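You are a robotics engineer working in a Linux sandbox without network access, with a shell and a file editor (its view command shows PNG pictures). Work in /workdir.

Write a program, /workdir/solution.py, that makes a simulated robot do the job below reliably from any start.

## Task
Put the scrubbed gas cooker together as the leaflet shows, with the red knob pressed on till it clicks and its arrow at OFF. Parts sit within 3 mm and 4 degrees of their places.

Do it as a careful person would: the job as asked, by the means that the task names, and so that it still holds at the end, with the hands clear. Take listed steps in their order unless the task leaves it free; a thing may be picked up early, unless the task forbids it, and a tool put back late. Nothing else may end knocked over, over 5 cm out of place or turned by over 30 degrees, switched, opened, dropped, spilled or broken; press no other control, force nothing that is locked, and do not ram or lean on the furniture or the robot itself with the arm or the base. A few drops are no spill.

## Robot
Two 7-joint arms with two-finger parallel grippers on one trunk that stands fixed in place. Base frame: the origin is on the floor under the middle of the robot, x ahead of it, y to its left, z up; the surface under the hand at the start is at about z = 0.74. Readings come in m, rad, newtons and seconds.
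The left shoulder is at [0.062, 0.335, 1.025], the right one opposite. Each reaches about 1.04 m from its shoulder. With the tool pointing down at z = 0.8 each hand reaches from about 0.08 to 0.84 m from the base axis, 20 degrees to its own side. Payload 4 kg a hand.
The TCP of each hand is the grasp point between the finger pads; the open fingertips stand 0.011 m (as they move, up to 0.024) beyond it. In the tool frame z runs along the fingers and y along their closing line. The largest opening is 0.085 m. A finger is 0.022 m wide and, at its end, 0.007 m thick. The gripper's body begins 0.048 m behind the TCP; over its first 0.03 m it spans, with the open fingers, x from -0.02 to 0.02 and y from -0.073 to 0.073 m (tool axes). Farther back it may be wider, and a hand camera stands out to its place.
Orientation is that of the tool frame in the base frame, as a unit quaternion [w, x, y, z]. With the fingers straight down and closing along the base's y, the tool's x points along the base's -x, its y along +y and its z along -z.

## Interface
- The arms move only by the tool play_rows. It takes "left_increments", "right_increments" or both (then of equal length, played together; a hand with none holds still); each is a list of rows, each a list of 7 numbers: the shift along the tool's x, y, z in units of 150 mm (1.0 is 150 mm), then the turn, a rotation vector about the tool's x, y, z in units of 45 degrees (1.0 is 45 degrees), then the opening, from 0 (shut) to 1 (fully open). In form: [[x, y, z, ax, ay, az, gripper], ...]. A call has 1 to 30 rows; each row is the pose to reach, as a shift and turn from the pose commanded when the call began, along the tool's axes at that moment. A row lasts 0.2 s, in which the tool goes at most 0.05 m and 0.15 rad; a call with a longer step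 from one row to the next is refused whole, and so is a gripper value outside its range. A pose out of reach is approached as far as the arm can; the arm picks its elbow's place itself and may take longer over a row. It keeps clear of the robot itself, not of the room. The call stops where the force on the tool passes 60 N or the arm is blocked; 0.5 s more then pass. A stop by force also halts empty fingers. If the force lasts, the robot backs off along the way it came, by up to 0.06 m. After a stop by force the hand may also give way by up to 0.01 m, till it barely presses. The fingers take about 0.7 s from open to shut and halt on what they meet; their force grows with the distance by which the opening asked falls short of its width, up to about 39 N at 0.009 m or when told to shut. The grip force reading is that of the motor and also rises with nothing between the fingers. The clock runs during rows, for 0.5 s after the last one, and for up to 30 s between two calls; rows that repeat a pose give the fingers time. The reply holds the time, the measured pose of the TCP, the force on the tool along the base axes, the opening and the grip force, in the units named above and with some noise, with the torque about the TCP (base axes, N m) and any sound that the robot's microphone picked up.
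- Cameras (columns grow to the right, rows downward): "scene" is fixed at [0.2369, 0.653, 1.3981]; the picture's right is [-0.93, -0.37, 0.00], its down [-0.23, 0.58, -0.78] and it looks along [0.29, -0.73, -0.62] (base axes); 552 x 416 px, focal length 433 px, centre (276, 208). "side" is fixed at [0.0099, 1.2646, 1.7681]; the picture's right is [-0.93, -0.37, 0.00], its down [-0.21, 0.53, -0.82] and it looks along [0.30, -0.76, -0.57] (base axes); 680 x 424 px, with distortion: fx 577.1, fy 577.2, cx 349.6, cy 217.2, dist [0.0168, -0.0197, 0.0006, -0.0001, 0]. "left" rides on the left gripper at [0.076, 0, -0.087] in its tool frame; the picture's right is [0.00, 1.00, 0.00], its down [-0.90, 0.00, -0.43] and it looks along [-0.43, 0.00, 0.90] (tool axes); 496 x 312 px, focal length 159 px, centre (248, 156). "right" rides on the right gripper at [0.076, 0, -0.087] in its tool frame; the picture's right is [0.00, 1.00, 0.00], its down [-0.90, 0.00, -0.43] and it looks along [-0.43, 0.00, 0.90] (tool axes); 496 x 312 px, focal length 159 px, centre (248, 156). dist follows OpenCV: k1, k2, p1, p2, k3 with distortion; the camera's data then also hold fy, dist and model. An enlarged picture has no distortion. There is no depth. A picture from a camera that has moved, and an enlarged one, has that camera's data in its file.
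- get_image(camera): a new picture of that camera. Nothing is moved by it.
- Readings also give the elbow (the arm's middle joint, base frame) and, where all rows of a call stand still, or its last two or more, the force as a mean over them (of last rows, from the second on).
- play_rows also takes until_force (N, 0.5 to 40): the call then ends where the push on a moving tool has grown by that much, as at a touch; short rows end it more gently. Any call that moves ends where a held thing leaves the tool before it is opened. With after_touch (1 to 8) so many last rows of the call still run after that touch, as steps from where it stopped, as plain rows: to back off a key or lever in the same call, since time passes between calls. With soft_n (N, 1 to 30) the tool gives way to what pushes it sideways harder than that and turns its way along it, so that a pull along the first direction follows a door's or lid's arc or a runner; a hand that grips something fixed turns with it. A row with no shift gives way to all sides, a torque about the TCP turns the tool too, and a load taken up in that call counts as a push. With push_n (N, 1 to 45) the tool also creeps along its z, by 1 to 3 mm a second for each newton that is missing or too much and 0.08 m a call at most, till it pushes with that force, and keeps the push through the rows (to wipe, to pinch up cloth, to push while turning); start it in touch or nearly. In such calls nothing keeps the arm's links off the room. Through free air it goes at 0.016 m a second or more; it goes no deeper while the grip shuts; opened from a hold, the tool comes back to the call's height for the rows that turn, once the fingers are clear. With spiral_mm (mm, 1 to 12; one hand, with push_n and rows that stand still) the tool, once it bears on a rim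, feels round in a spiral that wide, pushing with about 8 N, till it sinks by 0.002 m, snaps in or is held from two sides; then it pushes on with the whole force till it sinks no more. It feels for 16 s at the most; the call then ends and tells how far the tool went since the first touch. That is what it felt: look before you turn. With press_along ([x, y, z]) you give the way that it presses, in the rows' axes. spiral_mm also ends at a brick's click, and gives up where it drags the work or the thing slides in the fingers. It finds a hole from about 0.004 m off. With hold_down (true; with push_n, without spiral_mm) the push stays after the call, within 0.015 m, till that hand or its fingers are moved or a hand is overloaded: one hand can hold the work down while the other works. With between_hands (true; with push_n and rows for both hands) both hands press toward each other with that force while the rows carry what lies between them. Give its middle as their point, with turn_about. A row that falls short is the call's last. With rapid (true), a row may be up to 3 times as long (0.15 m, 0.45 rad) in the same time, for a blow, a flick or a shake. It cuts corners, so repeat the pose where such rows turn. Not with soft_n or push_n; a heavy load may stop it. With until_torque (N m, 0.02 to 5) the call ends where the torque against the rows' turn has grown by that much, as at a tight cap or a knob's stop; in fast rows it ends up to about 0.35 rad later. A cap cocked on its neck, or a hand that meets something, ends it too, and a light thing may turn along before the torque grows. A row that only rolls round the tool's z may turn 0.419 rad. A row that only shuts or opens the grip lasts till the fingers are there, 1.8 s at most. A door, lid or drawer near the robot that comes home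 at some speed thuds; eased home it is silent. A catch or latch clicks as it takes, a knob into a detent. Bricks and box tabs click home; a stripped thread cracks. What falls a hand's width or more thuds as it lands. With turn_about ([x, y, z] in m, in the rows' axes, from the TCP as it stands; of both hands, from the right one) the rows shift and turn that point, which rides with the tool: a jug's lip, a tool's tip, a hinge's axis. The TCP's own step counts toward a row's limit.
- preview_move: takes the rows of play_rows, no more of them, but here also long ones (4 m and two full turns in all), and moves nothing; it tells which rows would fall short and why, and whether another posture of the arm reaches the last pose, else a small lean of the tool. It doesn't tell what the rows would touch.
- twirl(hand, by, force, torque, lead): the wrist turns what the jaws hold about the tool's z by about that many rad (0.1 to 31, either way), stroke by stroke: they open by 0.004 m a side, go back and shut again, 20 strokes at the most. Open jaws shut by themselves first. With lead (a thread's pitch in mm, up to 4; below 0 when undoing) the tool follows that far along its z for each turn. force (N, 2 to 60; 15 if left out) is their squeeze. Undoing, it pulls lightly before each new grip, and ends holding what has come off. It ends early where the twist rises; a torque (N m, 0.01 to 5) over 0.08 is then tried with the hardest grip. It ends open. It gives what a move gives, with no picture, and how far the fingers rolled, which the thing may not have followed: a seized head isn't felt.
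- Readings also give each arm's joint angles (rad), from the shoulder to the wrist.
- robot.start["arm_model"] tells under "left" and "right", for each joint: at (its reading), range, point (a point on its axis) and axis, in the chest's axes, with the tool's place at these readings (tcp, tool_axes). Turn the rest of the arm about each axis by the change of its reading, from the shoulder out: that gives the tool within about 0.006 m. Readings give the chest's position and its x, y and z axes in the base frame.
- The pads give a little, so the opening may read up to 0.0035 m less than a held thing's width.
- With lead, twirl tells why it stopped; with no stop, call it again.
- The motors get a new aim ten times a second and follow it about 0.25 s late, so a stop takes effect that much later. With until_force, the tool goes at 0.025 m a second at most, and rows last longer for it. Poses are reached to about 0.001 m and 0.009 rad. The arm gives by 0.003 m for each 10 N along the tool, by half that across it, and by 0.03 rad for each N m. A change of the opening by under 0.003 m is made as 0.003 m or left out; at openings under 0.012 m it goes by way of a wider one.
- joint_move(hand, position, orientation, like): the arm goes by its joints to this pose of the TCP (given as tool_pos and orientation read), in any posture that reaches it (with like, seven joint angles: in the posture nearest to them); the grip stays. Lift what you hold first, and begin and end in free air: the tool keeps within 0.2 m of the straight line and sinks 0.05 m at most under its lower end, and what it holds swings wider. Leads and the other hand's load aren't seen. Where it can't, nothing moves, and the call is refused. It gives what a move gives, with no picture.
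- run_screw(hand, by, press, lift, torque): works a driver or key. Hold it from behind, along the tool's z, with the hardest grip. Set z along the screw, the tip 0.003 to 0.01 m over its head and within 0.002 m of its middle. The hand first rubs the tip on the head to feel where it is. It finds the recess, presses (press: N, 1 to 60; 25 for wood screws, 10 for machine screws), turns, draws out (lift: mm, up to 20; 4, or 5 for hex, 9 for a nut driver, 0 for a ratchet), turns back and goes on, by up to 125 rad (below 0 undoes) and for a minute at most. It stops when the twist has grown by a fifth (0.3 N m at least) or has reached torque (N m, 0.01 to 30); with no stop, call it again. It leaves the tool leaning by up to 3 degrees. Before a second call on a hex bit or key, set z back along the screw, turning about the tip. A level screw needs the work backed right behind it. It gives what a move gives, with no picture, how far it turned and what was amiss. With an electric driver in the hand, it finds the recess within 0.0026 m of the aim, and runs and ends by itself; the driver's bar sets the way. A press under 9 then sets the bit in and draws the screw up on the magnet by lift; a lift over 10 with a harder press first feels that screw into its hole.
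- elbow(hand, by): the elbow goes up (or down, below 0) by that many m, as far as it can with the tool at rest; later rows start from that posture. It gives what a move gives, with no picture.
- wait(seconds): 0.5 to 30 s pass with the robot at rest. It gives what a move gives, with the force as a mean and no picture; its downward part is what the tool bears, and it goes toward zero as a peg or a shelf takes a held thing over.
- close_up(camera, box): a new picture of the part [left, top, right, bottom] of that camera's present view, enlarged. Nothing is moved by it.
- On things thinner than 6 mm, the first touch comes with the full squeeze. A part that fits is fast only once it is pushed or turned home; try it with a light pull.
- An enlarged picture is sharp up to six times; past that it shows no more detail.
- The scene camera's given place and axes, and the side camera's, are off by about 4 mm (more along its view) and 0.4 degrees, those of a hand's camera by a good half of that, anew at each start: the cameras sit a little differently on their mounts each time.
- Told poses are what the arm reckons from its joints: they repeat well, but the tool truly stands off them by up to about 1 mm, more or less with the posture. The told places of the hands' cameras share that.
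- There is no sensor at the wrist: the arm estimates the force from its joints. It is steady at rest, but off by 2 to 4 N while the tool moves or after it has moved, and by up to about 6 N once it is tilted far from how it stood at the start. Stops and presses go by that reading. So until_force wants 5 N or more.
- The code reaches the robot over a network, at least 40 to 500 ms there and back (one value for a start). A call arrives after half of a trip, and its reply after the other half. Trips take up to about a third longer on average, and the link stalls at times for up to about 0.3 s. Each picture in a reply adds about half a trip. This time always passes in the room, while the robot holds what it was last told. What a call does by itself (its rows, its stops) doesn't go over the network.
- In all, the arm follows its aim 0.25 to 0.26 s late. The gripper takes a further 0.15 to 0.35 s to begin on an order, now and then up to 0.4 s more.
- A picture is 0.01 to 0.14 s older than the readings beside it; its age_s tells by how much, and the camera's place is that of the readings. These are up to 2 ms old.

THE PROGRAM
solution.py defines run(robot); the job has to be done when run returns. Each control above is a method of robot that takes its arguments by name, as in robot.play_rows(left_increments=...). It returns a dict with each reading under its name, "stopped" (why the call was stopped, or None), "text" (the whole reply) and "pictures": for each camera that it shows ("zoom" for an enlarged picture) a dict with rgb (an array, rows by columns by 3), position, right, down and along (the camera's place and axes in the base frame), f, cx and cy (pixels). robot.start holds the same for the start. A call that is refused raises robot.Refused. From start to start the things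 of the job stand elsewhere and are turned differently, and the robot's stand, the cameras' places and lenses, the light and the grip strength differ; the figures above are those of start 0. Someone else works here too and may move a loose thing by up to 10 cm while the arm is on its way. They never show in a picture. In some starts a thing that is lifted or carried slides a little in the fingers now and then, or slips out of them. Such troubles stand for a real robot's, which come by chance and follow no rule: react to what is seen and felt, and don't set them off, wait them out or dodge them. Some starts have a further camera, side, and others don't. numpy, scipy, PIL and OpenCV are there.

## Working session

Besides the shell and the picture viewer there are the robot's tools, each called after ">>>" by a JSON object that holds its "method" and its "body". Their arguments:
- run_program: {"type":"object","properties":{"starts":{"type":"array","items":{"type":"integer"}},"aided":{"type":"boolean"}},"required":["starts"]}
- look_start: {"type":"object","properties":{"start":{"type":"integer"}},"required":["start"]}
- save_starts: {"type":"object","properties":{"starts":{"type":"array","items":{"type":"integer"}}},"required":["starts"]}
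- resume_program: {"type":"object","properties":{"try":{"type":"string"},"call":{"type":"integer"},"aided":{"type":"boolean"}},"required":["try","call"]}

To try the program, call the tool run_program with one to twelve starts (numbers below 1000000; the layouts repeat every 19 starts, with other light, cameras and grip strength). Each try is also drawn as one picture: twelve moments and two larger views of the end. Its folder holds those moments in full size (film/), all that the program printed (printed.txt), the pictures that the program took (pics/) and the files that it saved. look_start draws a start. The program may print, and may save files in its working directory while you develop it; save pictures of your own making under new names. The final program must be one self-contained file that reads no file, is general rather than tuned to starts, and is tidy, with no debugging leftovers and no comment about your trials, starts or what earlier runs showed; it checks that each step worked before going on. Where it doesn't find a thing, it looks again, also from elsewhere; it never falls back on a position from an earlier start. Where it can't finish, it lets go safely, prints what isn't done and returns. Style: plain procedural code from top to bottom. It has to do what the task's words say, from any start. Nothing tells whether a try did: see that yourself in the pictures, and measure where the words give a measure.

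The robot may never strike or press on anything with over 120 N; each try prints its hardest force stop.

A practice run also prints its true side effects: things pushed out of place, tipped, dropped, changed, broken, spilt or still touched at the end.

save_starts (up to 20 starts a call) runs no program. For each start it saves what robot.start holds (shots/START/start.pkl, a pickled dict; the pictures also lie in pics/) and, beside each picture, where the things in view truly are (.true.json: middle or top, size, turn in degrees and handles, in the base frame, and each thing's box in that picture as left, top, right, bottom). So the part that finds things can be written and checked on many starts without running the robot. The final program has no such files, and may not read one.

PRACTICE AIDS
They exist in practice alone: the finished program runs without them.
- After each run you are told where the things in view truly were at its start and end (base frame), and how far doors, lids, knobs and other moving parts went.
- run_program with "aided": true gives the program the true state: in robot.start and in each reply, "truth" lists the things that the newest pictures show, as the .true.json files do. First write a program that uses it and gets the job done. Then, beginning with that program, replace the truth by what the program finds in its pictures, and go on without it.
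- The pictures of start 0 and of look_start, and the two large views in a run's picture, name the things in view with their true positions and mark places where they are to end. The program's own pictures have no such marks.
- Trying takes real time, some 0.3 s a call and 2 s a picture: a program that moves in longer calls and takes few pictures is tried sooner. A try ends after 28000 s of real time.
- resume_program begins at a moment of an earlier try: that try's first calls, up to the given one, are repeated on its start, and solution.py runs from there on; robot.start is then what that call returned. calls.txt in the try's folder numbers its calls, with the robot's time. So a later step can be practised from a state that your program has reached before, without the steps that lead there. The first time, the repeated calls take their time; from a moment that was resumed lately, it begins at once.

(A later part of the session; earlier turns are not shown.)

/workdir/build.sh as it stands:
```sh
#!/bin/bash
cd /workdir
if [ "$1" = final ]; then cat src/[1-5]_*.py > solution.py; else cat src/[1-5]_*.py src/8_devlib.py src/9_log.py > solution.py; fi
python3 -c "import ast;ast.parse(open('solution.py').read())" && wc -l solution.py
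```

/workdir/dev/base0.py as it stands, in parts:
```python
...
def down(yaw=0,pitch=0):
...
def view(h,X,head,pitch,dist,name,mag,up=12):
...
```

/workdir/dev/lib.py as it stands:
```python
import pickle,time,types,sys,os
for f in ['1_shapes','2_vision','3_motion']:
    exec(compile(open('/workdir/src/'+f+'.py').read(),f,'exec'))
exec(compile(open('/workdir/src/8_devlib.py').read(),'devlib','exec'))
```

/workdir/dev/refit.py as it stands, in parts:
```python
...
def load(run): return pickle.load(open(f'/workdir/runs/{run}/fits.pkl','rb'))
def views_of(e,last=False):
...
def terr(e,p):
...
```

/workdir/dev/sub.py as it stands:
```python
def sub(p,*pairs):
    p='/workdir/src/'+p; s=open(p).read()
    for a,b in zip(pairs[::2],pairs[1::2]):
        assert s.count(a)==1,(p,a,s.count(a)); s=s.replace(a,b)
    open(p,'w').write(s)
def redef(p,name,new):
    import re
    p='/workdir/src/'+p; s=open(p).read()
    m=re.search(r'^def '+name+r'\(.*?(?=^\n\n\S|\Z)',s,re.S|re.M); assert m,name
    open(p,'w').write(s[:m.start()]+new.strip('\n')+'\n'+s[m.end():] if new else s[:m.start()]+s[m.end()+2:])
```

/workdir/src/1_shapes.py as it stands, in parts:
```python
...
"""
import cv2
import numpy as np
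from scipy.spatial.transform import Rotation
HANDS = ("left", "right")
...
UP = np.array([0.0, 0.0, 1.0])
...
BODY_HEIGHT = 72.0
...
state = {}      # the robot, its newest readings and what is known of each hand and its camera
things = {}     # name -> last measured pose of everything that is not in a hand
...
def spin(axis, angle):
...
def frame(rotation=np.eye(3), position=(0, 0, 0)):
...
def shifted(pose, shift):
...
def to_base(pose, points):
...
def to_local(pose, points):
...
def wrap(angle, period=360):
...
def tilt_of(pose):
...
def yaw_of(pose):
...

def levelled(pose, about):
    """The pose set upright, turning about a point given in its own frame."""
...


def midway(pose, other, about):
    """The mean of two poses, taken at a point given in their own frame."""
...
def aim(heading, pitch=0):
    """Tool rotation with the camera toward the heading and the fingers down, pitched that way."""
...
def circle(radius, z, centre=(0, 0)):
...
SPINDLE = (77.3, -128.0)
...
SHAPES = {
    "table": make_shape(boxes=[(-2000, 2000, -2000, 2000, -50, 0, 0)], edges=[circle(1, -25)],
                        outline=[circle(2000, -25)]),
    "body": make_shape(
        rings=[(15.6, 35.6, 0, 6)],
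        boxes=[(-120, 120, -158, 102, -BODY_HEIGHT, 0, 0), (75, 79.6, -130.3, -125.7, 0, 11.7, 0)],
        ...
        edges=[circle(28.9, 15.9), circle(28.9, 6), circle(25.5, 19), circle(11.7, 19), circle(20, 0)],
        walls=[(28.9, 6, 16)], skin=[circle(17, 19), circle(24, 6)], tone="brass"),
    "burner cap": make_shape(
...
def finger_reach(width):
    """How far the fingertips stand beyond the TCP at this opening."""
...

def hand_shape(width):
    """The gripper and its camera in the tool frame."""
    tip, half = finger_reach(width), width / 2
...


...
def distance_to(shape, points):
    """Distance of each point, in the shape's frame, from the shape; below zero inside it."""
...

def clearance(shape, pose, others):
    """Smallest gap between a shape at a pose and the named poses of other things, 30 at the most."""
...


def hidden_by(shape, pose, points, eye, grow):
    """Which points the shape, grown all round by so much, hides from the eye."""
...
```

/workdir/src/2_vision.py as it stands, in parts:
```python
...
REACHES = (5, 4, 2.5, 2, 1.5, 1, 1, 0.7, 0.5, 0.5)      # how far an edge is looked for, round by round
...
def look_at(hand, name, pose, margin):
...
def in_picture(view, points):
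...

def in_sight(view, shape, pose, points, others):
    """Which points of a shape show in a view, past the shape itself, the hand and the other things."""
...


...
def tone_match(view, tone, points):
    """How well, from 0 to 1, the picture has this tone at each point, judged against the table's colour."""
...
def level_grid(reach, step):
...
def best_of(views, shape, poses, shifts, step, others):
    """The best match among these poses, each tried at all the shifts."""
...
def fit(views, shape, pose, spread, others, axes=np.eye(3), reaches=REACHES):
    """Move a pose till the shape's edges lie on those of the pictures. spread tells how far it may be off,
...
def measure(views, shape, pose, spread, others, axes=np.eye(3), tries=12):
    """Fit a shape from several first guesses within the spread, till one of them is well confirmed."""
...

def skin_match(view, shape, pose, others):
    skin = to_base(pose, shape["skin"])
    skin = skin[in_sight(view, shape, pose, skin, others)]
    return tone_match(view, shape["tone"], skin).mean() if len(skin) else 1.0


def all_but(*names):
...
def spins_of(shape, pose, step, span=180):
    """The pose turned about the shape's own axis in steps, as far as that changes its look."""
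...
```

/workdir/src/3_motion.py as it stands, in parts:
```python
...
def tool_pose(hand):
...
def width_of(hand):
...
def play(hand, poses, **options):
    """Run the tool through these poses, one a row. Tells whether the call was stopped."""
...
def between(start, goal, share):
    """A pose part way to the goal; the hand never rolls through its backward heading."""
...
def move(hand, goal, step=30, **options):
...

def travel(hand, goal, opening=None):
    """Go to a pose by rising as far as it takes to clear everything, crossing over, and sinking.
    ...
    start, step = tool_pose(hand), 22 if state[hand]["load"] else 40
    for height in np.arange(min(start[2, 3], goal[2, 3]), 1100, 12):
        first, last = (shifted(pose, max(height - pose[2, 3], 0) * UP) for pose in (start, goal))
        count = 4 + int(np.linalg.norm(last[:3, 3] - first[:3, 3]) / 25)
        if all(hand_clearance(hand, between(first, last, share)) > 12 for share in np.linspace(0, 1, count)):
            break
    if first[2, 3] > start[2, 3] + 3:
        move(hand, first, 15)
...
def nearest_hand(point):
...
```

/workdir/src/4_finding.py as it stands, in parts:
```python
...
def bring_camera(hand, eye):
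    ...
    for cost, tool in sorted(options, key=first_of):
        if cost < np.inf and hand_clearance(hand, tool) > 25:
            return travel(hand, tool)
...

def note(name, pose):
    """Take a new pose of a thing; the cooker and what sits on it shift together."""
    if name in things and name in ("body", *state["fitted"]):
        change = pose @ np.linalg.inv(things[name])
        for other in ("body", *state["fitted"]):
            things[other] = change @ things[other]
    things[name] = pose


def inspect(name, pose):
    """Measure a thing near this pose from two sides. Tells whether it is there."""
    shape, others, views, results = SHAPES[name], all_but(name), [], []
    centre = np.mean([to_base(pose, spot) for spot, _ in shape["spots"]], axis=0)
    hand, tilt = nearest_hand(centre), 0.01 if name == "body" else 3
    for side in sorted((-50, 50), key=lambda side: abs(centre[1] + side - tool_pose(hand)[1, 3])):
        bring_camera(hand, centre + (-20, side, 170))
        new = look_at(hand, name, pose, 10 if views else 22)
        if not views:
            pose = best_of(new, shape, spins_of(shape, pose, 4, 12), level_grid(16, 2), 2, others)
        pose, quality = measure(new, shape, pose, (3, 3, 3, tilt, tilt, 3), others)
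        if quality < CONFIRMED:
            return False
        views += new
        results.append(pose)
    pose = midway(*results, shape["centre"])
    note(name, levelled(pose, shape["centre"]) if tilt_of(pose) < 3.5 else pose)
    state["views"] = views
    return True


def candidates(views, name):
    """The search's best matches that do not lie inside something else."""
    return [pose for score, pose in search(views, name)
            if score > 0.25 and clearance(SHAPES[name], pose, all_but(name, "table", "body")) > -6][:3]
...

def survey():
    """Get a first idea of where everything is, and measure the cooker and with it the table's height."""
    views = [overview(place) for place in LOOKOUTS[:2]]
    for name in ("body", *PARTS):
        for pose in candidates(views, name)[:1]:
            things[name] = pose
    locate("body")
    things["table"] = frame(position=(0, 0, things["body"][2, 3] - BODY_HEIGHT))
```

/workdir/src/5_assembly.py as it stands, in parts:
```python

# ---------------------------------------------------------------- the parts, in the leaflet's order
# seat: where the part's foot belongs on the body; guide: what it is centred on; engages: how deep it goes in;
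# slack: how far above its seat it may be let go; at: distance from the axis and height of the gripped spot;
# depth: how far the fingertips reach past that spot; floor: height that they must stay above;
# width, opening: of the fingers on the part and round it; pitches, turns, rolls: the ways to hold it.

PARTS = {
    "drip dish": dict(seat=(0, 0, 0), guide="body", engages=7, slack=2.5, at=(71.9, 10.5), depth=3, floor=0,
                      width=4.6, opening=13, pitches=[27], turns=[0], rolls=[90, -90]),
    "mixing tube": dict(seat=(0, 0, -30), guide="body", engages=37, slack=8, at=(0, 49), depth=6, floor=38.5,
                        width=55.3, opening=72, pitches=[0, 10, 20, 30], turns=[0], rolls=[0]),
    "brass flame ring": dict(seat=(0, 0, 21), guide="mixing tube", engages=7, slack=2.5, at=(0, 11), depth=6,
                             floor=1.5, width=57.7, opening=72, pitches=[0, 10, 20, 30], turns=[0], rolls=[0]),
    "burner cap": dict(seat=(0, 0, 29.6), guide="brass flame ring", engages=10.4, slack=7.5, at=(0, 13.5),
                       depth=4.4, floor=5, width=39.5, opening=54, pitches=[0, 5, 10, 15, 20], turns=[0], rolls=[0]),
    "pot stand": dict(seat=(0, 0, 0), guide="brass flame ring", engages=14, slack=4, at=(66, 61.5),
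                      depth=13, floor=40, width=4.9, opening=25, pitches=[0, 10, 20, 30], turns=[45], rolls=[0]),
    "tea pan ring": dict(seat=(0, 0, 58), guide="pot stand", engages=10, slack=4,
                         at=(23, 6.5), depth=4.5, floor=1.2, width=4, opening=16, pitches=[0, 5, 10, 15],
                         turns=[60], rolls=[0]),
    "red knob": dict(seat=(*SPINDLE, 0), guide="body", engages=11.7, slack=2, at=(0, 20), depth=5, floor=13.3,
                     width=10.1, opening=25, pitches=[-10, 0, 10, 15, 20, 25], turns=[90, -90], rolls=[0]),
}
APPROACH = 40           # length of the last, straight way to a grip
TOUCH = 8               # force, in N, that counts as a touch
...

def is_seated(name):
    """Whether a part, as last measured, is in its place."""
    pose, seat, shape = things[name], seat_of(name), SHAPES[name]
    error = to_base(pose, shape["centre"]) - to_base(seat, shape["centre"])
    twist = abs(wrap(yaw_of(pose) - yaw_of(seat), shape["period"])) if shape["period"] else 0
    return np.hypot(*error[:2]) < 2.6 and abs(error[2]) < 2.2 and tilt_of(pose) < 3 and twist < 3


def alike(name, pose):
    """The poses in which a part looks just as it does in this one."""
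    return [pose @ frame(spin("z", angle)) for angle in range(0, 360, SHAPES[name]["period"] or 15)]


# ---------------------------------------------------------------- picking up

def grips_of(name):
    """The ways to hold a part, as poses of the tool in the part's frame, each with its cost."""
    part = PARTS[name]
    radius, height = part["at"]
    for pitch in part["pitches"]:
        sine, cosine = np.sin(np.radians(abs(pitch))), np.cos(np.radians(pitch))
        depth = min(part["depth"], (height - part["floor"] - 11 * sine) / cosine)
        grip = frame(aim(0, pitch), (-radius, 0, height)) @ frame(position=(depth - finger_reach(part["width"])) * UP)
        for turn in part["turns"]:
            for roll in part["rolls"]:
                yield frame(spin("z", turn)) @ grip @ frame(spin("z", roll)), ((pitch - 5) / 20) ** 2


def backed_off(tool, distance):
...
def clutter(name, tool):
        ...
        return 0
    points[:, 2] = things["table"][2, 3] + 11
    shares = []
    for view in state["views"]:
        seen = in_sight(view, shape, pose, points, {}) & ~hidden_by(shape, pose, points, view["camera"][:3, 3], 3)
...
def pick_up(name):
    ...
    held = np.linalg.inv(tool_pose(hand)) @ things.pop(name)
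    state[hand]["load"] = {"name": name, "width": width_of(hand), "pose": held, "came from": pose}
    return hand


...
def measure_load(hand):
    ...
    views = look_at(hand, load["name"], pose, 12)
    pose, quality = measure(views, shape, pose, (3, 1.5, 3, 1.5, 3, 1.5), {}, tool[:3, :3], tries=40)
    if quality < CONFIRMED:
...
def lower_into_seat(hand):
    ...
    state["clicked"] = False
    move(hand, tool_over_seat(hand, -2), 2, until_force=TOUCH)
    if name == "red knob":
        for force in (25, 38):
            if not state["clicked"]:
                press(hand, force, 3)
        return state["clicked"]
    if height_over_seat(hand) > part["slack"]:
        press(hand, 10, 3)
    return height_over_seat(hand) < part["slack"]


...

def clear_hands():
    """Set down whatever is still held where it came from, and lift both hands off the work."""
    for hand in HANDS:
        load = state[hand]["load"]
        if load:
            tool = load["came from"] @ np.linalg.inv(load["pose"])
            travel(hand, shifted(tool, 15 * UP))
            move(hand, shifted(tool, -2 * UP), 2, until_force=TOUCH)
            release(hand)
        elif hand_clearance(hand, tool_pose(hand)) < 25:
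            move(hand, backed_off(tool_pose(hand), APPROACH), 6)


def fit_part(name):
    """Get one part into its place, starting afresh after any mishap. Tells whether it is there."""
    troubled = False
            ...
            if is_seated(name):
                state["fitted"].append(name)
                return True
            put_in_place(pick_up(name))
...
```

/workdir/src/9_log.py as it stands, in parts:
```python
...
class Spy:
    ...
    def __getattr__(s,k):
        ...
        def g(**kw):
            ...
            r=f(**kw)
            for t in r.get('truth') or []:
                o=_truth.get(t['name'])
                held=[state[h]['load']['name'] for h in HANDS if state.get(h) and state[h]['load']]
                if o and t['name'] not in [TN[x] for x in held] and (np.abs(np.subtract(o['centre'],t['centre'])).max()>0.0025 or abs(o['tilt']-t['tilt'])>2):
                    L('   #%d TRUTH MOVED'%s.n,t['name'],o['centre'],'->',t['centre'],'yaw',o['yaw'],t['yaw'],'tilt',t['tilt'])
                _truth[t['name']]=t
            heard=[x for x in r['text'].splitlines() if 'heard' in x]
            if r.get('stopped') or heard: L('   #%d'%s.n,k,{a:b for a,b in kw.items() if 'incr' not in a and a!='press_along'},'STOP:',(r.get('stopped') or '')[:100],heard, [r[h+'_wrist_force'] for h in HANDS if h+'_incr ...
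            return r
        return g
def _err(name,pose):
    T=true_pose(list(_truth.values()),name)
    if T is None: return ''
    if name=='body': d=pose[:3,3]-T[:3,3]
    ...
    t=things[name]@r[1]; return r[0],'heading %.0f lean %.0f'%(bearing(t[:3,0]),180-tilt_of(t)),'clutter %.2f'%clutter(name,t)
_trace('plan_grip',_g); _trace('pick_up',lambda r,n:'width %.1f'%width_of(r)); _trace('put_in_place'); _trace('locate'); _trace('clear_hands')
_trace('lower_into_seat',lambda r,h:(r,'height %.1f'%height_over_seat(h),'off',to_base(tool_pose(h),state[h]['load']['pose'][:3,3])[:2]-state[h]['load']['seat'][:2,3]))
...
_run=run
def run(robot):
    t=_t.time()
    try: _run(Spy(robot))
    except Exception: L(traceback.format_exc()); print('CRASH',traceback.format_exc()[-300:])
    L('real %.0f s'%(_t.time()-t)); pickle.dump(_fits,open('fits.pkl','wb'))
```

>>> {"method": "resume_program", "body": {"try": "runs/010_start17", "call": 137, "aided": true}}

```text
start 17: the program ran to its end; ended at 287 s after 32 calls; force stops 0; side effects: none; picture: runs/013_start17/film.png
truly, at the start (base frame, m): small cooker body middle [0.708, -0.086, 0.782], turned 87.0 degrees; drip dish middle [0.82, -0.325, 0.751], turned -90.0 degrees; mixing tube middle [0.765, -0.46, 0.772], turned -90.0 degrees; brass flame ring middle [0.6, -0.41, 0.749], turned -58.0 degrees; burner cap middle [0.691, -0.305, 0.752], turned -90.0 degrees; black pot stand middle [0.804, 0.205, 0.778], turned -88.0 degrees; tea pan ring middle [0.702, 0.338, 0.749], turned -88.0 degrees; red flame knob middle [0.674, 0.209, 0.757], turned -18.0 degrees
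truly, at the end (base frame, m): small cooker body middle [0.708, -0.086, 0.782], turned 87.0 degrees; drip dish middle [0.693, -0.086, 0.819], turned -17.0 degrees; mixing tube middle [0.692, -0.084, 0.81], turned -48.0 degrees; brass flame ring middle [0.693, -0.084, 0.842], turned -6.0 degrees; burner cap middle [0.694, -0.084, 0.852], turned -50.0 degrees; black pot stand middle [0.803, 0.205, 0.778], turned -88.0 degrees; tea pan ring middle [0.702, 0.338, 0.749], turned -88.0 degrees; red flame knob middle [0.674, 0.209, 0.757], turned -18.0 degrees; left cooker tray middle [0.775, 0.252, 0.745], turned -88.0 degrees; small gas cooker leaflet middle [1.027, -0.053, 0.873], turned -90.0 degrees
at 240 0.0626 0.1 [([42.0, 44.0, -26.0], 0)] 
shut 242 0.0541 27.1 [([42.0, 44.0, -27.0], 0)] 
up 244 0.0537 27.5 [([42.0, 44.0, -27.0], 0)] 
side8 246 0.0537 27.7 [([42.0, 44.0, -27.0], 0)] 
side8 248 0.0537 27.7 [([42.0, 43.0, -27.0], 0)] 
side8 251 0.0537 27.4 [([42.0, 43.0, -27.0], 0)] 
side8 253 0.0537 27.5 [([42.0, 44.0, -27.0], 0)] 
side15 255 0.0537 27.0 [([42.0, 44.0, -27.0], 0)] 
side15 257 0.0537 27.3 [([42.0, 43.0, -27.0], 0)] 
side15 258 0.0537 27.0 [([42.0, 44.0, -26.0], 0)] 
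side15 260 0.0537 27.3 [([42.0, 44.0, -27.0], 0)] 
side22 262 0.0537 27.5 [([42.0, 43.0, -27.0], 0)] 
side22 263 0.0537 28.0 [([41.0, 44.0, -30.0], 0)] 
side22 265 0.0541 27.3 [([42.0, 44.0, -31.0], 0)] 
side22 266 0.0541 28.1 [([42.0, 44.0, -31.0], 0)] 
side30 267 0.0541 27.8 [([41.0, 44.0, -31.0], 0)] 
side30 269 0.0541 27.3 [([42.0, 44.0, -31.0], 1)] 
side30 270 0.0541 28.2 [([41.0, 43.0, -31.0], 0)] 
side30 272 0.0541 27.9 [([41.0, 43.0, -30.0], 0)] 
side45 274 0.0541 27.5 [([42.0, 44.0, -31.0], 0)] 
side45 276 0.0541 28.0 [([42.0, 44.0, -30.0], 0)] 
side45 278 0.0541 28.2 [([41.0, 44.0, -31.0], 0)] 
side45 279 0.0541 27.8 [([42.0, 43.0, -30.0], 0)] 
free 287 0.0626 0.0 [([53.0, 34.0, -64.0], 0)]
```

```bash
cd /workdir && cat > dev/t1.py <<'E'
__name__='x'
exec(open('/workdir/dev/refit.py').read())
F=load('010_start0'); e=F[52]; vs=views_of(e); sh=SHAPES[e['name']]
print(e['pose'][:3,3],e['truth'])
ims=[]
for d in [(0,0,0),(-1,-2,0),(-1,-2.8,0)]:
  for rc in (REACHES[2:],REACHES[5:]):
    p,q=fit(vs,sh,shifted(e['pose'],d),e['spread'],e['others'],reaches=rc); print(p[:3,3],q,skin_match(vs[0],sh,p,e['others']))
    ims.append(overlay(vs[0],[(sh,p)],1,e['others']))
sheet(ims,3,'dev/m.png')
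E
python3 dev/t1.py
```

```text
[ 597.  -108.6  832.2] {'name': 'brass flame ring', 'centre': [0.596, -0.11, 0.842], 'size': [0.058, 0.058, 0.019], 'yaw': -84.0, 'tilt': 0, 'foot_top_z': [0.833, 0.852]}
[ 597.  -108.1  832.2] 0.39378616 1.0
[ 597.1 -108.3  832.2] 0.3140495 1.0
[ 595.9 -112.1  832.6] 0.0 0.0
[ 596.2 -110.6  832.2] 0.37071624 1.0
[ 595.9 -112.1  832.6] 0.0 0.0
[ 595.9 -112.1  832.6] 0.0 0.0
```

View /workdir/dev/m.png

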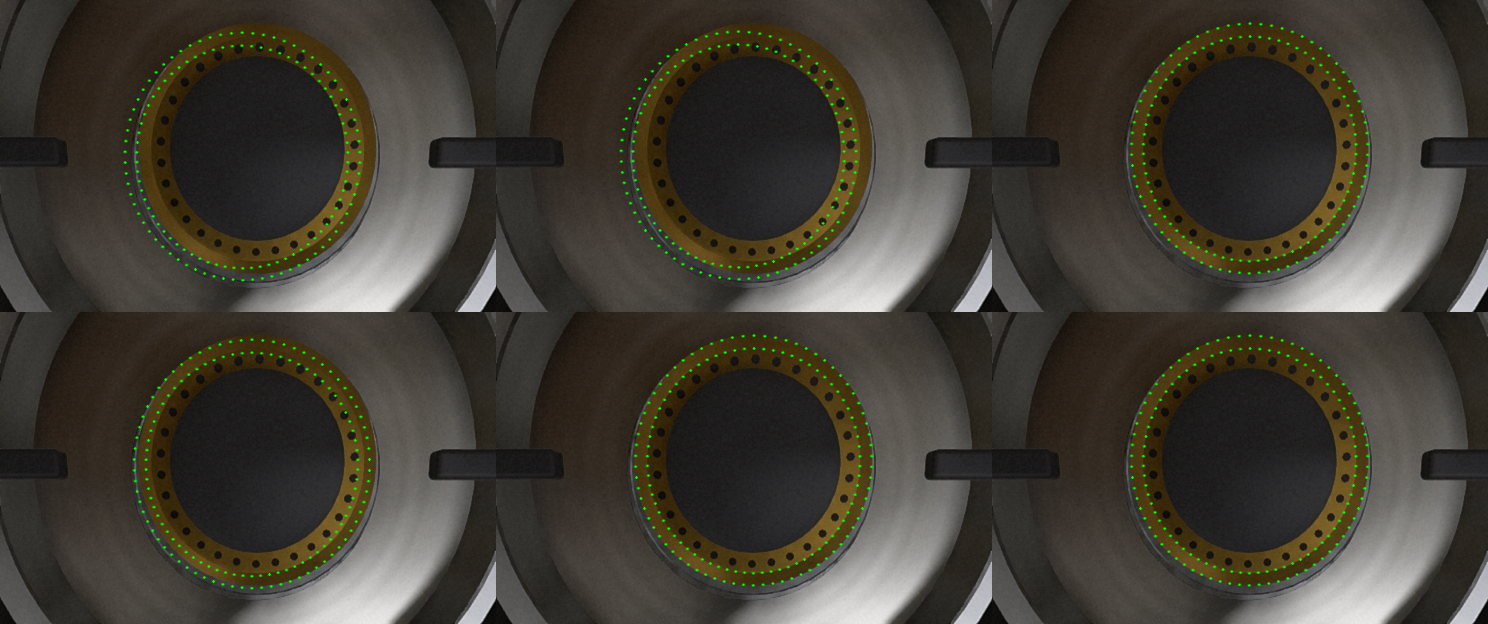

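```bash
cd /workdir && sed -n 14,34p runs/010_start0/log.txt | cut -c1-200; sed -n 20,30p runs/010_start17/log.txt | cut -c1-200; sed -n 20,28p runs/010_start0/calls.txt; python3 dev/mont.py dev/m.png 3 1 runs/010_start0/f00{6,7,9}.jpg runs/010_start17/f00{6,7,9}.jpg
```

```text
  55.9   fit#4 inspect right drip dish q=0.78 [ 671.2 -373.6  749.8] moved [-0.7 -1.   0.9] 0.1 tilt 0.1 err [ 1.2  1.4 -1.4] yaw 0.0 ttilt 0
  58.1   fit#5 inspect right drip dish q=0.88 [ 671.6 -373.7  751. ] moved [ 0.3 -0.2  1.2] 0.1 tilt 0.0 err [ 1.6  1.3 -0.2] yaw 0.0 ttilt 0
  58.1 #20 locate ['drip dish'] 
  58.1 #20 is_seated ['drip dish'] (np.False_, array([  74. , -264.4,  -67.6]), 'tilt 0.0')
  58.1 #20 plan_grip ['drip dish'] ('right', 'heading 60 lean 27', 'clutter 0.22')
  62.4   fit#6 pick_up right drip dish q=0.72 [ 669.6 -374.1  750.1] moved [-1.8 -0.5 -0.3] 1.1 tilt 0.0 err [-0.4  0.9 -1.1] yaw -0.0 ttilt 0
  64.4 #23 settle ['right'] [ 0.1 -0.1 -0.3]
  66.8    #25 TRUTH MOVED drip dish [0.67, -0.375, 0.751] -> [0.669, -0.37, 0.751] yaw -90.0 -87.0 tilt 0
  68.2   close: off [-0.5 -0.1  0.4] [-2.0, -0.6, 0.2] -> [-0.5 -0.8  1. ] [-0.1, -0.4, 1.8]
  68.2 #25 pick_up ['drip dish'] width 3.5
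  68.2 #25 staging_pose ['right'] [ 0.  0. 17.]
  75.2   fit#7 measure_load right drip dish q=0.75 [ 597.1 -105.1  833.8] moved [-0.2  3.3 -1.7] 0.9 tilt 0.7 err [ 0.1 -0.1 -2.4] yaw 0.0 ttilt 1
  75.2   fit#8 measure_guide right body q=0.74 [ 596.1 -108.5  779.9] moved [-1.3  0.7 -0.9] 0.0 tilt 0.0 err [-1.4  2.3 -2. ] yaw 0.2 ttilt 0
  79.9   fit#9 measure_load right drip dish q=0.83 [ 596.7 -108.   834. ] moved [-0.   1.3  0.6] 0.5 tilt 0.6 err [ 0.7  1.  -1.2] yaw -0.0 ttilt 0
  81.5 #35 settle ['right'] [0.1 0.3 0.2]
  83.9 #36 lower_into_seat ['right'] (np.True_, 'height 1.4', 'off', array([0.2, 0.1]))
  88.0 #38 put_in_place ['right'] 
  92.5   fit#10 inspect right drip dish q=0.59 [ 596.  -107.7  813.9] moved [-2.1  0.7 -3.4] 3.9 tilt 3.8 err [-0.   1.2 -5.3] yaw -0.0 ttilt 0
  94.8   fit#11 inspect right drip dish q=0.58 [ 598.6 -107.5  817.3] moved [2.7 0.2 3.4] 7.3 tilt 1.1 err [ 2.6  1.5 -1.9] yaw -0.0 ttilt 0
  94.8 #43 locate ['drip dish'] 
  94.8 #43 is_seated ['drip dish'] (True, array([ 1.2,  0.8, -1.6]), 'tilt 0.0')
  70.1 #25 plan_grip ['drip dish'] ('right', 'heading -75 lean 27', 'clutter 0.21')
  73.4   fit#7 pick_up right drip dish q=0.77 [ 821.  -326.3  751.7] moved [-1.  -0.7 -0.3] 0.0 tilt 0.0 err [ 1.  -1.3  0.5] yaw -0.0 ttilt 0
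  74.9 #28 settle ['right'] [-0.1  0.2 -0.9]
  78.5   close: off [ 0.5  0.4 -0.5] [0.1, 1.1, -0.2] -> [ 0.7  0.2 -0.2] [1.2, 1.0, 0.5]
  78.5 #30 pick_up ['drip dish'] width 3.7
  78.5 #30 staging_pose ['right'] [ 0.  0. 17.]
  84.8   fit#8 measure_load right drip dish q=0.85 [693.3 -88.2 835.3] moved [-1.3 -1.7 -2.3] 0.7 tilt 0.7 err [ 1.3 -0.2  0.1] yaw 0.0 ttilt 1
  84.8   fit#9 measure_guide right body q=0.93 [694.  -86.3 781.6] moved [ 0.3 -0.2 -0.6] 0.0 tilt 0.0 err [ 3.5 -1.2 -0.2] yaw 0.1 ttilt 0
  88.4   fit#10 measure_load right drip dish q=0.85 [694.9 -86.6 835.5] moved [-0.2  0.4 -0.1] 0.4 tilt 0.1 err [ 1.9 -0.6 -0.7] yaw 0.0 ttilt 1
  92.5 #43 settle ['right'] [ 0.1 -0.3  0. ]
  94.8 #44 lower_into_seat ['right'] (np.True_, 'height -1.0', 'off', array([-0. ,  0.1]))
20 58.4 s close_up
21 62.4 s play_rows
22 62.7 s close_up
23 64.4 s play_rows
24 66.8 s play_rows
25 68.2 s play_rows
26 70.8 s play_rows
27 74.1 s play_rows
28 75.2 s play_rows
```

View /workdir/dev/m.png

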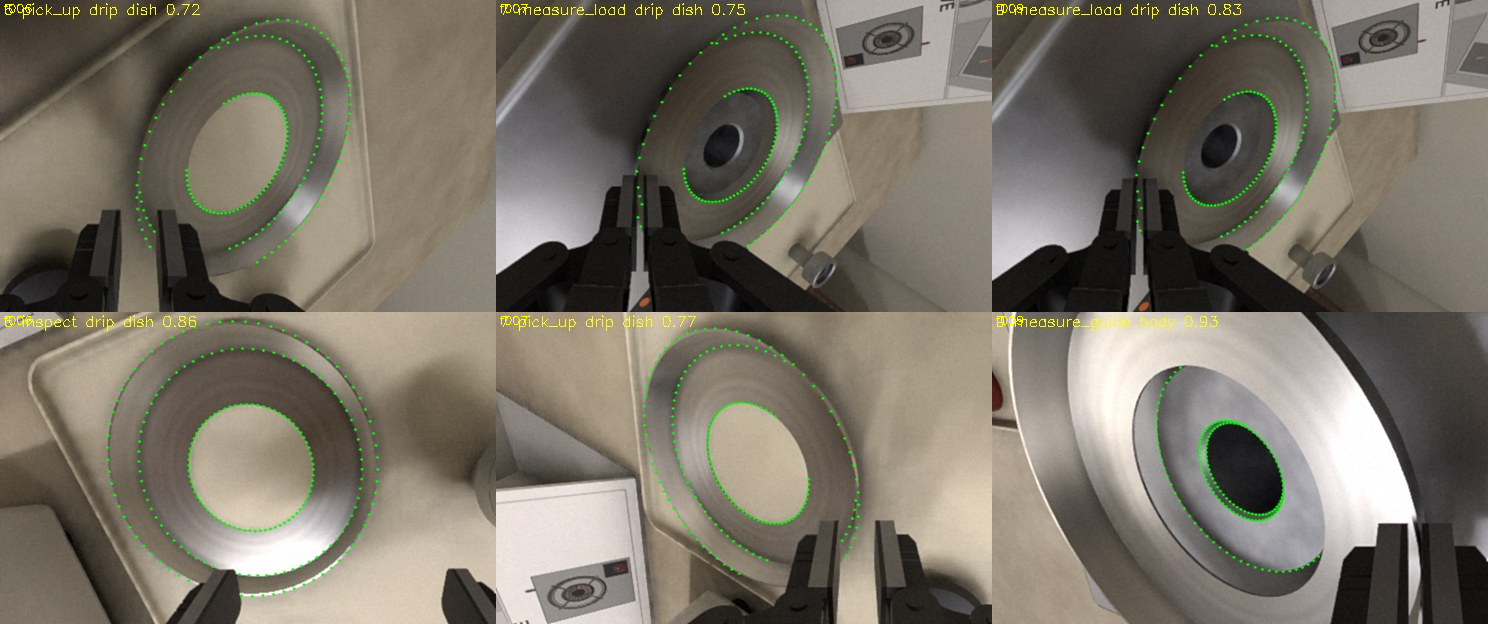

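```bash
cd /workdir && python3 - <<'E'
exec(open('/workdir/dev/sub.py').read())
sub('1_shapes.py','skin=[circle(17, 19), circle(24, 6)], tone="brass"','skin=[circle(17, 19), circle(27, 17.9), circle(24, 6)], tone="brass"')
redef('2_vision.py','in_sight','''
def in_sight(view, shape, pose, points, others, margin=0):
    """Which points of a shape show in a view, past the shape itself, the hand and the other things."""
    eye = view["camera"][:3, 3]
    seen = in_picture(view, points) & ~hidden_by(shape, pose, points, eye, -0.25)
    if shape["rings"]:
        seen &= ~hidden_by(view["gripper"], view["tool"], points, eye, 0.3 + margin)
    for name, other_pose in others.items():
        if name == "body":
            seen &= ~hidden_by(SHAPES[name], shifted(other_pose, -3 * UP), points, eye, 1.2)
        elif name != "table":
            seen &= ~hidden_by(SHAPES[name], other_pose, points, eye, margin)
    return seen
''')
redef('2_vision.py','skin_match','''
def skin_match(view, shape, pose, others):
    skin = to_base(pose, shape["skin"])
    skin = skin[in_sight(view, shape, pose, skin, others, 3)]
    return tone_match(view, shape["tone"], skin).mean() if len(skin) > 4 else 1.0
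''')
redef('4_finding.py','note','''
def note(name, pose):
    """Take a new pose of a thing. The cooker and what sits on it shift together, and keep their heights."""
    if name in things and name in ("body", *state["fitted"]):
        change = frame(spin("z", yaw_of(pose) - yaw_of(things[name])))
        change[:2, 3] = (pose[:3, 3] - to_base(change, things[name][:3, 3]))[:2]
        for other in ("body", *state["fitted"]):
            things[other] = change @ things[other]
    else:
        things[name] = pose
''')
redef('4_finding.py','inspect','''
def inspect(name, pose):
    """Measure a thing near this pose from two sides. Tells whether it is there."""
    shape, others, views, results = SHAPES[name], all_but(name), [], []
    centre = np.mean([to_base(pose, spot) for spot, _ in shape["spots"]], axis=0)
    hand = nearest_hand(centre)
    for side in sorted((-50, 50), key=lambda side: abs(centre[1] + side - tool_pose(hand)[1, 3])):
        bring_camera(hand, centre + (-20, side, 170))
        new = look_at(hand, name, pose, 10 if views else 22)
        if not views:
            pose = best_of(new, shape, spins_of(shape, pose, 4, 12), level_grid(16, 2), 2, others)
        pose, quality = measure(new, shape, pose, (2.5, 2.5, 2.5, 0.01, 0.01, 2.5), others)
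        if quality < 0.75 and name not in ("body", *state["fitted"]):
            leaning, better = measure(new, shape, pose, (3, 3, 3, 5, 5, 3), others, tries=25)
            if better > quality + 0.2:
                pose, quality = leaning, better
        if quality < CONFIRMED:
            return False
        views += new
        results.append(pose)
    note(name, midway(*results, shape["centre"]))
    state["views"] = views
    return True
''')
redef('1_shapes.py','levelled','')
redef('4_finding.py','survey','''
def survey():
    """Get a first idea of where everything is, and measure the cooker and with it the table's height."""
    views = [overview(place) for place in LOOKOUTS[:2]]
    for name in ("body", *PARTS):
        for pose in candidates(views, name)[:1]:
            things[name] = pose
    locate("body")
    things["table"] = frame(position=(0, 0, things["body"][2, 3] - BODY_HEIGHT))
''')
sub('4_finding.py','''    if name in things and name in ("body", *state["fitted"]):''','''    if state["fitted"] and name in ("body", *state["fitted"]):''')
p='/workdir/src/5_assembly.py'; s=open(p).read()
a=s.index('# ---------------------------------------------------------------- the parts'); b=s.index('APPROACH = 40')
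s=s[:a]+'''# ---------------------------------------------------------------- the parts, in the leaflet's order
# seat: where the part's foot belongs on the body; guide: what it is lined up with; engages: how deep it goes in;
# slack: a part that stands less high than this is in; loose: its seat does not centre it well enough;
# at: the gripped spot, ahead, aside and up, in a frame that is turned about the part's axis by one of the turns;
# depth: how far the fingertips reach past that spot; floor: height that they must stay above;
# lean, pitches: of the fingers, sideways and ahead; width, opening: of the fingers, on the part and round it.

PARTS = {
    "drip dish": dict(seat=(0, 0, 0), guide="body", engages=7, slack=3.3, at=(0, 71.9, 10.5), turns=[0],
                      depth=3.3, floor=0, lean=27, pitches=[0], width=4, opening=13),
    "mixing tube": dict(seat=(0, 0, -30), guide="body", engages=37, slack=5, at=(0, 0, 49), turns=[0],
                        depth=9, floor=39, pitches=[0, 10, 20, 30], width=55.5, opening=72),
    "brass flame ring": dict(seat=(0, 0, 21), guide="mixing tube", engages=7, slack=3.2, at=(0, 0, 11), turns=[0],
                             depth=7.5, floor=2, pitches=[0, 10, 20, 30], width=57.5, opening=72),
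    "burner cap": dict(seat=(0, 0, 29.6), guide="brass flame ring", engages=10.4, slack=6.8, at=(0, 0, 13.5),
                       turns=[0], depth=5.5, floor=6, pitches=[0, 5, 10, 15, 20], width=39.5, opening=54),
    "pot stand": dict(seat=(0, 0, 0), guide="brass flame ring", engages=14, slack=5, loose=True, at=(0, 60.2, 55.7),
                      turns=[45], depth=13, floor=42, pitches=[0, 10, 20, 30], width=53.7, opening=63),
    "tea pan ring": dict(seat=(0, 0, 58), guide="pot stand", engages=10, slack=4, loose=True, at=(-23, 0, 6.5),
                         turns=[60], depth=4.8, floor=1.2, pitches=[0, 5, 10, 15], width=4, opening=16),
    "red knob": dict(seat=(*SPINDLE, 0), guide="body", engages=11.7, slack=5, at=(0, 0, 20), turns=[90, -90],
                     depth=6, floor=13.3, pitches=[-10, 0, 10, 15, 20, 25], width=10.1, opening=25),
}
'''+s[b:]
open(p,'w').write(s)
redef('5_assembly.py','is_seated','''
def is_seated(name):
    """Whether a part that has just been measured is in its place."""
    part, pose, shape = PARTS[name], things[name], SHAPES[name]
    if np.linalg.norm(pose[:3, 3] - seat_of(name)[:3, 3]) > 15:
        return False
    if part.get("loose"):
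        locate(part["guide"])
    seat = seat_of(name)
    error = to_base(pose, shape["centre"]) - to_base(seat, shape["centre"])
    twist = abs(wrap(yaw_of(pose) - yaw_of(seat), shape["period"])) if shape["period"] else 0
    return (np.hypot(*error[:2]) < (1.8 if part.get("loose") else 5) and abs(error[2]) < part["slack"]
            and tilt_of(pose) < 3 and twist < 3)
''')
redef('5_assembly.py','grips_of','''
def grips_of(name):
    """The ways to hold a part, as poses of the tool in the part's frame, each with its cost."""
    part = PARTS[name]
    ahead, aside, height = part["at"]
    for pitch in part["pitches"]:
        sine, cosine = np.sin(np.radians(abs(pitch))), np.cos(np.radians(pitch))
        depth = min(part["depth"], (height - part["floor"] - 11 * sine) / cosine)
        for side in (1, -1) if aside else (1,):
            grip = frame(spin("x", -side * part.get("lean", 0)) @ aim(0, pitch), (ahead, side * aside, height))
            for turn in part["turns"]:
                yield frame(spin("z", turn)) @ backed_off(grip, finger_reach(part["width"]) - depth), (pitch / 22) ** 2
''')
sub('5_assembly.py','''    points[:, 2] = things["table"][2, 3] + 11
''','''    points[:, 2] = things["table"][2, 3] + 11
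    points = points[np.linalg.norm(points - pose[:3, 3], axis=1) > max(ring[1] for ring in shape["rings"]) + 2]
''',
'''    state[hand]["load"] = {"name": name, "width": width_of(hand), "pose": held, "came from": pose}
    return hand
''','''    state[hand]["load"] = {"name": name, "width": width_of(hand), "pose": held, "came from": pose, "sure": True}
    move(hand, shifted(tool_pose(hand), 18 * UP), 6)
    measure_load(hand)
    return hand
''',
'''    if quality < CONFIRMED:
        raise RuntimeError(f"the {load['name']} does not sit''','''    load["sure"] = quality > CONFIRMED
    if not load["sure"]:
        raise RuntimeError(f"the {load['name']} does not sit''',
'(3, 1.5, 3, 1.5, 3, 1.5), {}, tool[:3, :3], tries=40)','(3, 1.5, 4, 1.5, 3, 1.5), {}, tool[:3, :3], tries=60)')
redef('5_assembly.py','press','''
def press(hand, force, **options):
    """Push the held part straight down."""
    tool = tool_pose(hand)
    play(hand, [tool] * 10, push_n=force, press_along=(-UP @ tool[:3, :3]).tolist(), **options)
''')
sub('5_assembly.py','''    move(hand, tool_over_seat(hand, -2), 2, until_force=TOUCH)
    if name == "red knob":
        for force in (25, 38):
            if not state["clicked"]:
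                press(hand, force, 3)
        return state["clicked"]
    if height_over_seat(hand) > part["slack"]:
        press(hand, 10, 3)
    return height_over_seat(hand) < part["slack"]
''','''    move(hand, tool_over_seat(hand, -3), 2, until_force=TOUCH)
    if height_over_seat(hand) > max(part["slack"], part["engages"] / 2):
        press(hand, 10, spiral_mm=3)
    if name != "red knob":
        return height_over_seat(hand) < part["slack"]
    for force in (20, 30, 40):
        if not state["clicked"] and height_over_seat(hand) < part["engages"] - 3:
            press(hand, force)
    return state["clicked"]
''','''                state["fitted"].append(name)
''','''                things[name][2, 3] = seat_of(name)[2, 3]
                state["fitted"].append(name)
''')
redef('5_assembly.py','clear_hands','''
def clear_hands():
    """Lift both hands off the work, and set down whatever is still held where it came from."""
    for hand in HANDS:
        load = state[hand]["load"]
        if load:
            height = 25 if load["sure"] else 25 + SHAPES[load["name"]]["radius"]
            tool = load["came from"] @ np.linalg.inv(load["pose"])
            move(hand, shifted(tool_pose(hand), height * UP), 8)
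            travel(hand, shifted(tool, height * UP), margin=height)
            move(hand, shifted(tool, -3 * UP), 3, until_force=TOUCH)
            release(hand)
        elif hand_clearance(hand, tool_pose(hand)) < 25:
            move(hand, backed_off(tool_pose(hand), APPROACH), 6)
''')
sub('3_motion.py','def travel(hand, goal, opening=None):','def travel(hand, goal, opening=None, margin=20):',
'''        count = 4 + int(np.linalg.norm(last[:3, 3] - first[:3, 3]) / 25)
        if all(hand_clearance(hand, between(first, last, share)) > 12 for share in np.linspace(0, 1, count)):
            break
''','''        length = np.linalg.norm(last[:3, 3] - first[:3, 3])
        if all(hand_clearance(hand, between(first, last, share), margin + 1) > min(margin, 7 + length / 12)
               for share in np.linspace(0, 1, 4 + int(length / 25))):
            break
''','np.arange(min(start[2, 3], goal[2, 3]), 1100, 12)','np.arange(min(start[2, 3], goal[2, 3]), 1100, 10)')
redef('3_motion.py','hand_clearance','''
def hand_clearance(hand, tool, enough=30):
    """Smallest gap between everything known and the hand with its load, at this pose of the tool."""
    load = state[hand]["load"]
    gap = clearance(hand_shape(round(width_of(hand))), tool, things, enough)
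    return clearance(SHAPES[load["name"]], tool @ load["pose"], things, gap) if load else gap
''')
redef('1_shapes.py','clearance','''
def clearance(shape, pose, others, gap=30):
    """Smallest gap between a shape at a pose and the named poses of other things, up to the gap given."""
    points = to_base(pose, shape["hull"])
    for name, other_pose in others.items():
        other = SHAPES[name]
        away = np.linalg.norm(points - to_base(other_pose, other["centre"]), axis=1).min() - other["radius"]
        if away < gap + 20:
            gap = min(gap, distance_to(other, to_local(other_pose, points)).min(),
                      distance_to(shape, to_local(pose, to_base(other_pose, other["hull"]))).min())
    return gap
''')
sub('1_shapes.py','def hand_shape(width):','@cache\ndef hand_shape(width):','import cv2\n','from functools import cache\n\nimport cv2\n')
sub('9_log.py',"L('real %.0f s'%(_t.time()-t))","L('real %.0f s cpu %.0f'%(_t.time()-t,_t.process_time()))",
"    try: _run(Spy(robot))\n","    import cProfile; pr=cProfile.Profile()\n    try: pr.runcall(_run,Spy(robot)); pr.dump_stats('prof.out')\n",
"if o and t['name'] not in [TN[x] for x in held] and","if o and t['name'] not in [TN[x] for x in held] and not (_moved and t['name'] in [TN[x] for x in state['fitted']]) and",
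"            for t in r.get('truth') or []:\n","            _moved=False\n            for t in r.get('truth') or []:\n",
"                    L('   #%d TRUTH MOVED'","                    _moved|=t['name']==TN['body']; L('   #%d TRUTH MOVED'",
"                _truth[t['name']]=t\n","""                _truth[t['name']]=t
                for h in HANDS:
                    ld=state.get(h) and state[h]['load']
                    if ld and TN[ld['name']]==t['name'] and h+'_tool_pos' in r:
                        w,x,y,z=r[h+'_orientation']; c=Rotation.from_quat([x,y,z,w]).inv().apply(1000*(np.array(t['centre'])-r[h+'_tool_pos']))
                        if 'tc' in ld and np.abs(c-ld['tc']).max()>2.5: L('   #%d SLID'%s.n,ld['name'],c-ld['tc'],'tilt',t['tilt'],'z',t['foot_top_z'],r[h+'_width'])
                        ld['tc']=c
""","lambda r,n:'width %.1f'%width_of(r))","lambda r,n:'width %.1f force %s'%(width_of(r),state['reading'][r+'_finger_force']))")
E
./build.sh; cat > dev/t1.py <<'E'
__name__='x'
exec(open('/workdir/dev/refit.py').read())
F=load('010_start0'); ims=[]
for k in (52,10,11,34,35,8):
    e=F[k]; vs=views_of(e); sh=SHAPES[e['name']]
    p0=frame(spin('z',yaw_of(e['pose'])),e['pose'][:3,3]); 
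    p,q=measure(vs,sh,p0,(2.5,2.5,2.5,.01,.01,2.5) if e['who']=='inspect' else e['spread'],e['others']); print(k,terr(e,p),q)
    ims.append(overlay(vs[0],[(sh,p)],1,e['others']))
sheet(ims,3,'dev/m.png')
E
python3 dev/t1.py
```

```text
1194 solution.py
52 [-0.1 -2.1  0.5] 0.9369437
10 [ 0.8  1.3 -2.4] 0.54048723
11 [ 2.3  1.5 -2.1] 0.60197073
34 [ 1.7  1.3 -1. ] 0.9696605
35 [1.2 2.8 2.1] 0.75662684
8 [-1.4  2.3 -2. ] 0.7388863
```

View /workdir/dev/m.png

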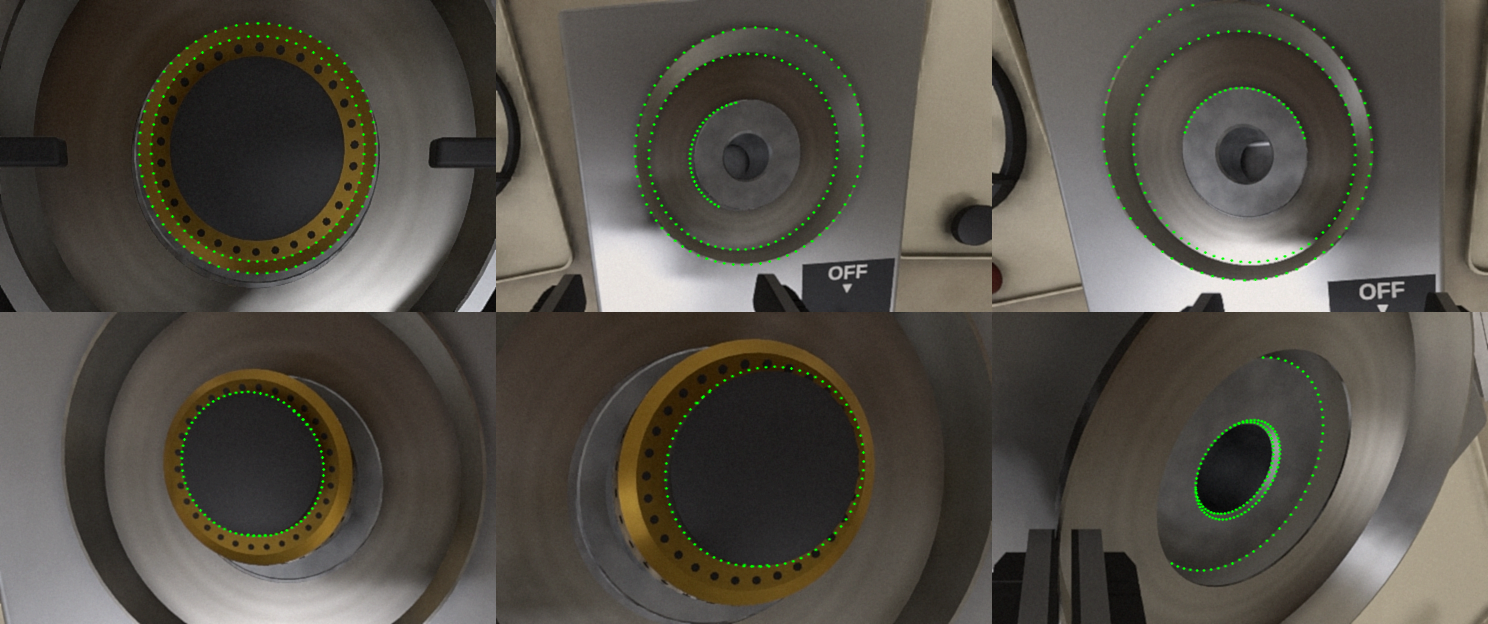

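```bash
cd /workdir && python3 - <<'E'
exec(open('/workdir/dev/sub.py').read())
sub('5_assembly.py','and abs(error[2]) < part["slack"]','and -6 < error[2] < part["slack"]')
E
./build.sh; cat > dev/ev.sh <<'E'
#!/bin/bash
# events of a run
for d in "$@"; do echo "== $d $(tail -1 $d/log.txt)"; grep -E "SLID|TRUTH|!!|Error|left the tool|limit|blocked|spiral" $d/log.txt | grep -v "burner cap.*0.852\]" | cut -c1-${W:-170} | head -${N:-14}; done
E
chmod +x dev/ev.sh
```

```text
1194 solution.py
```

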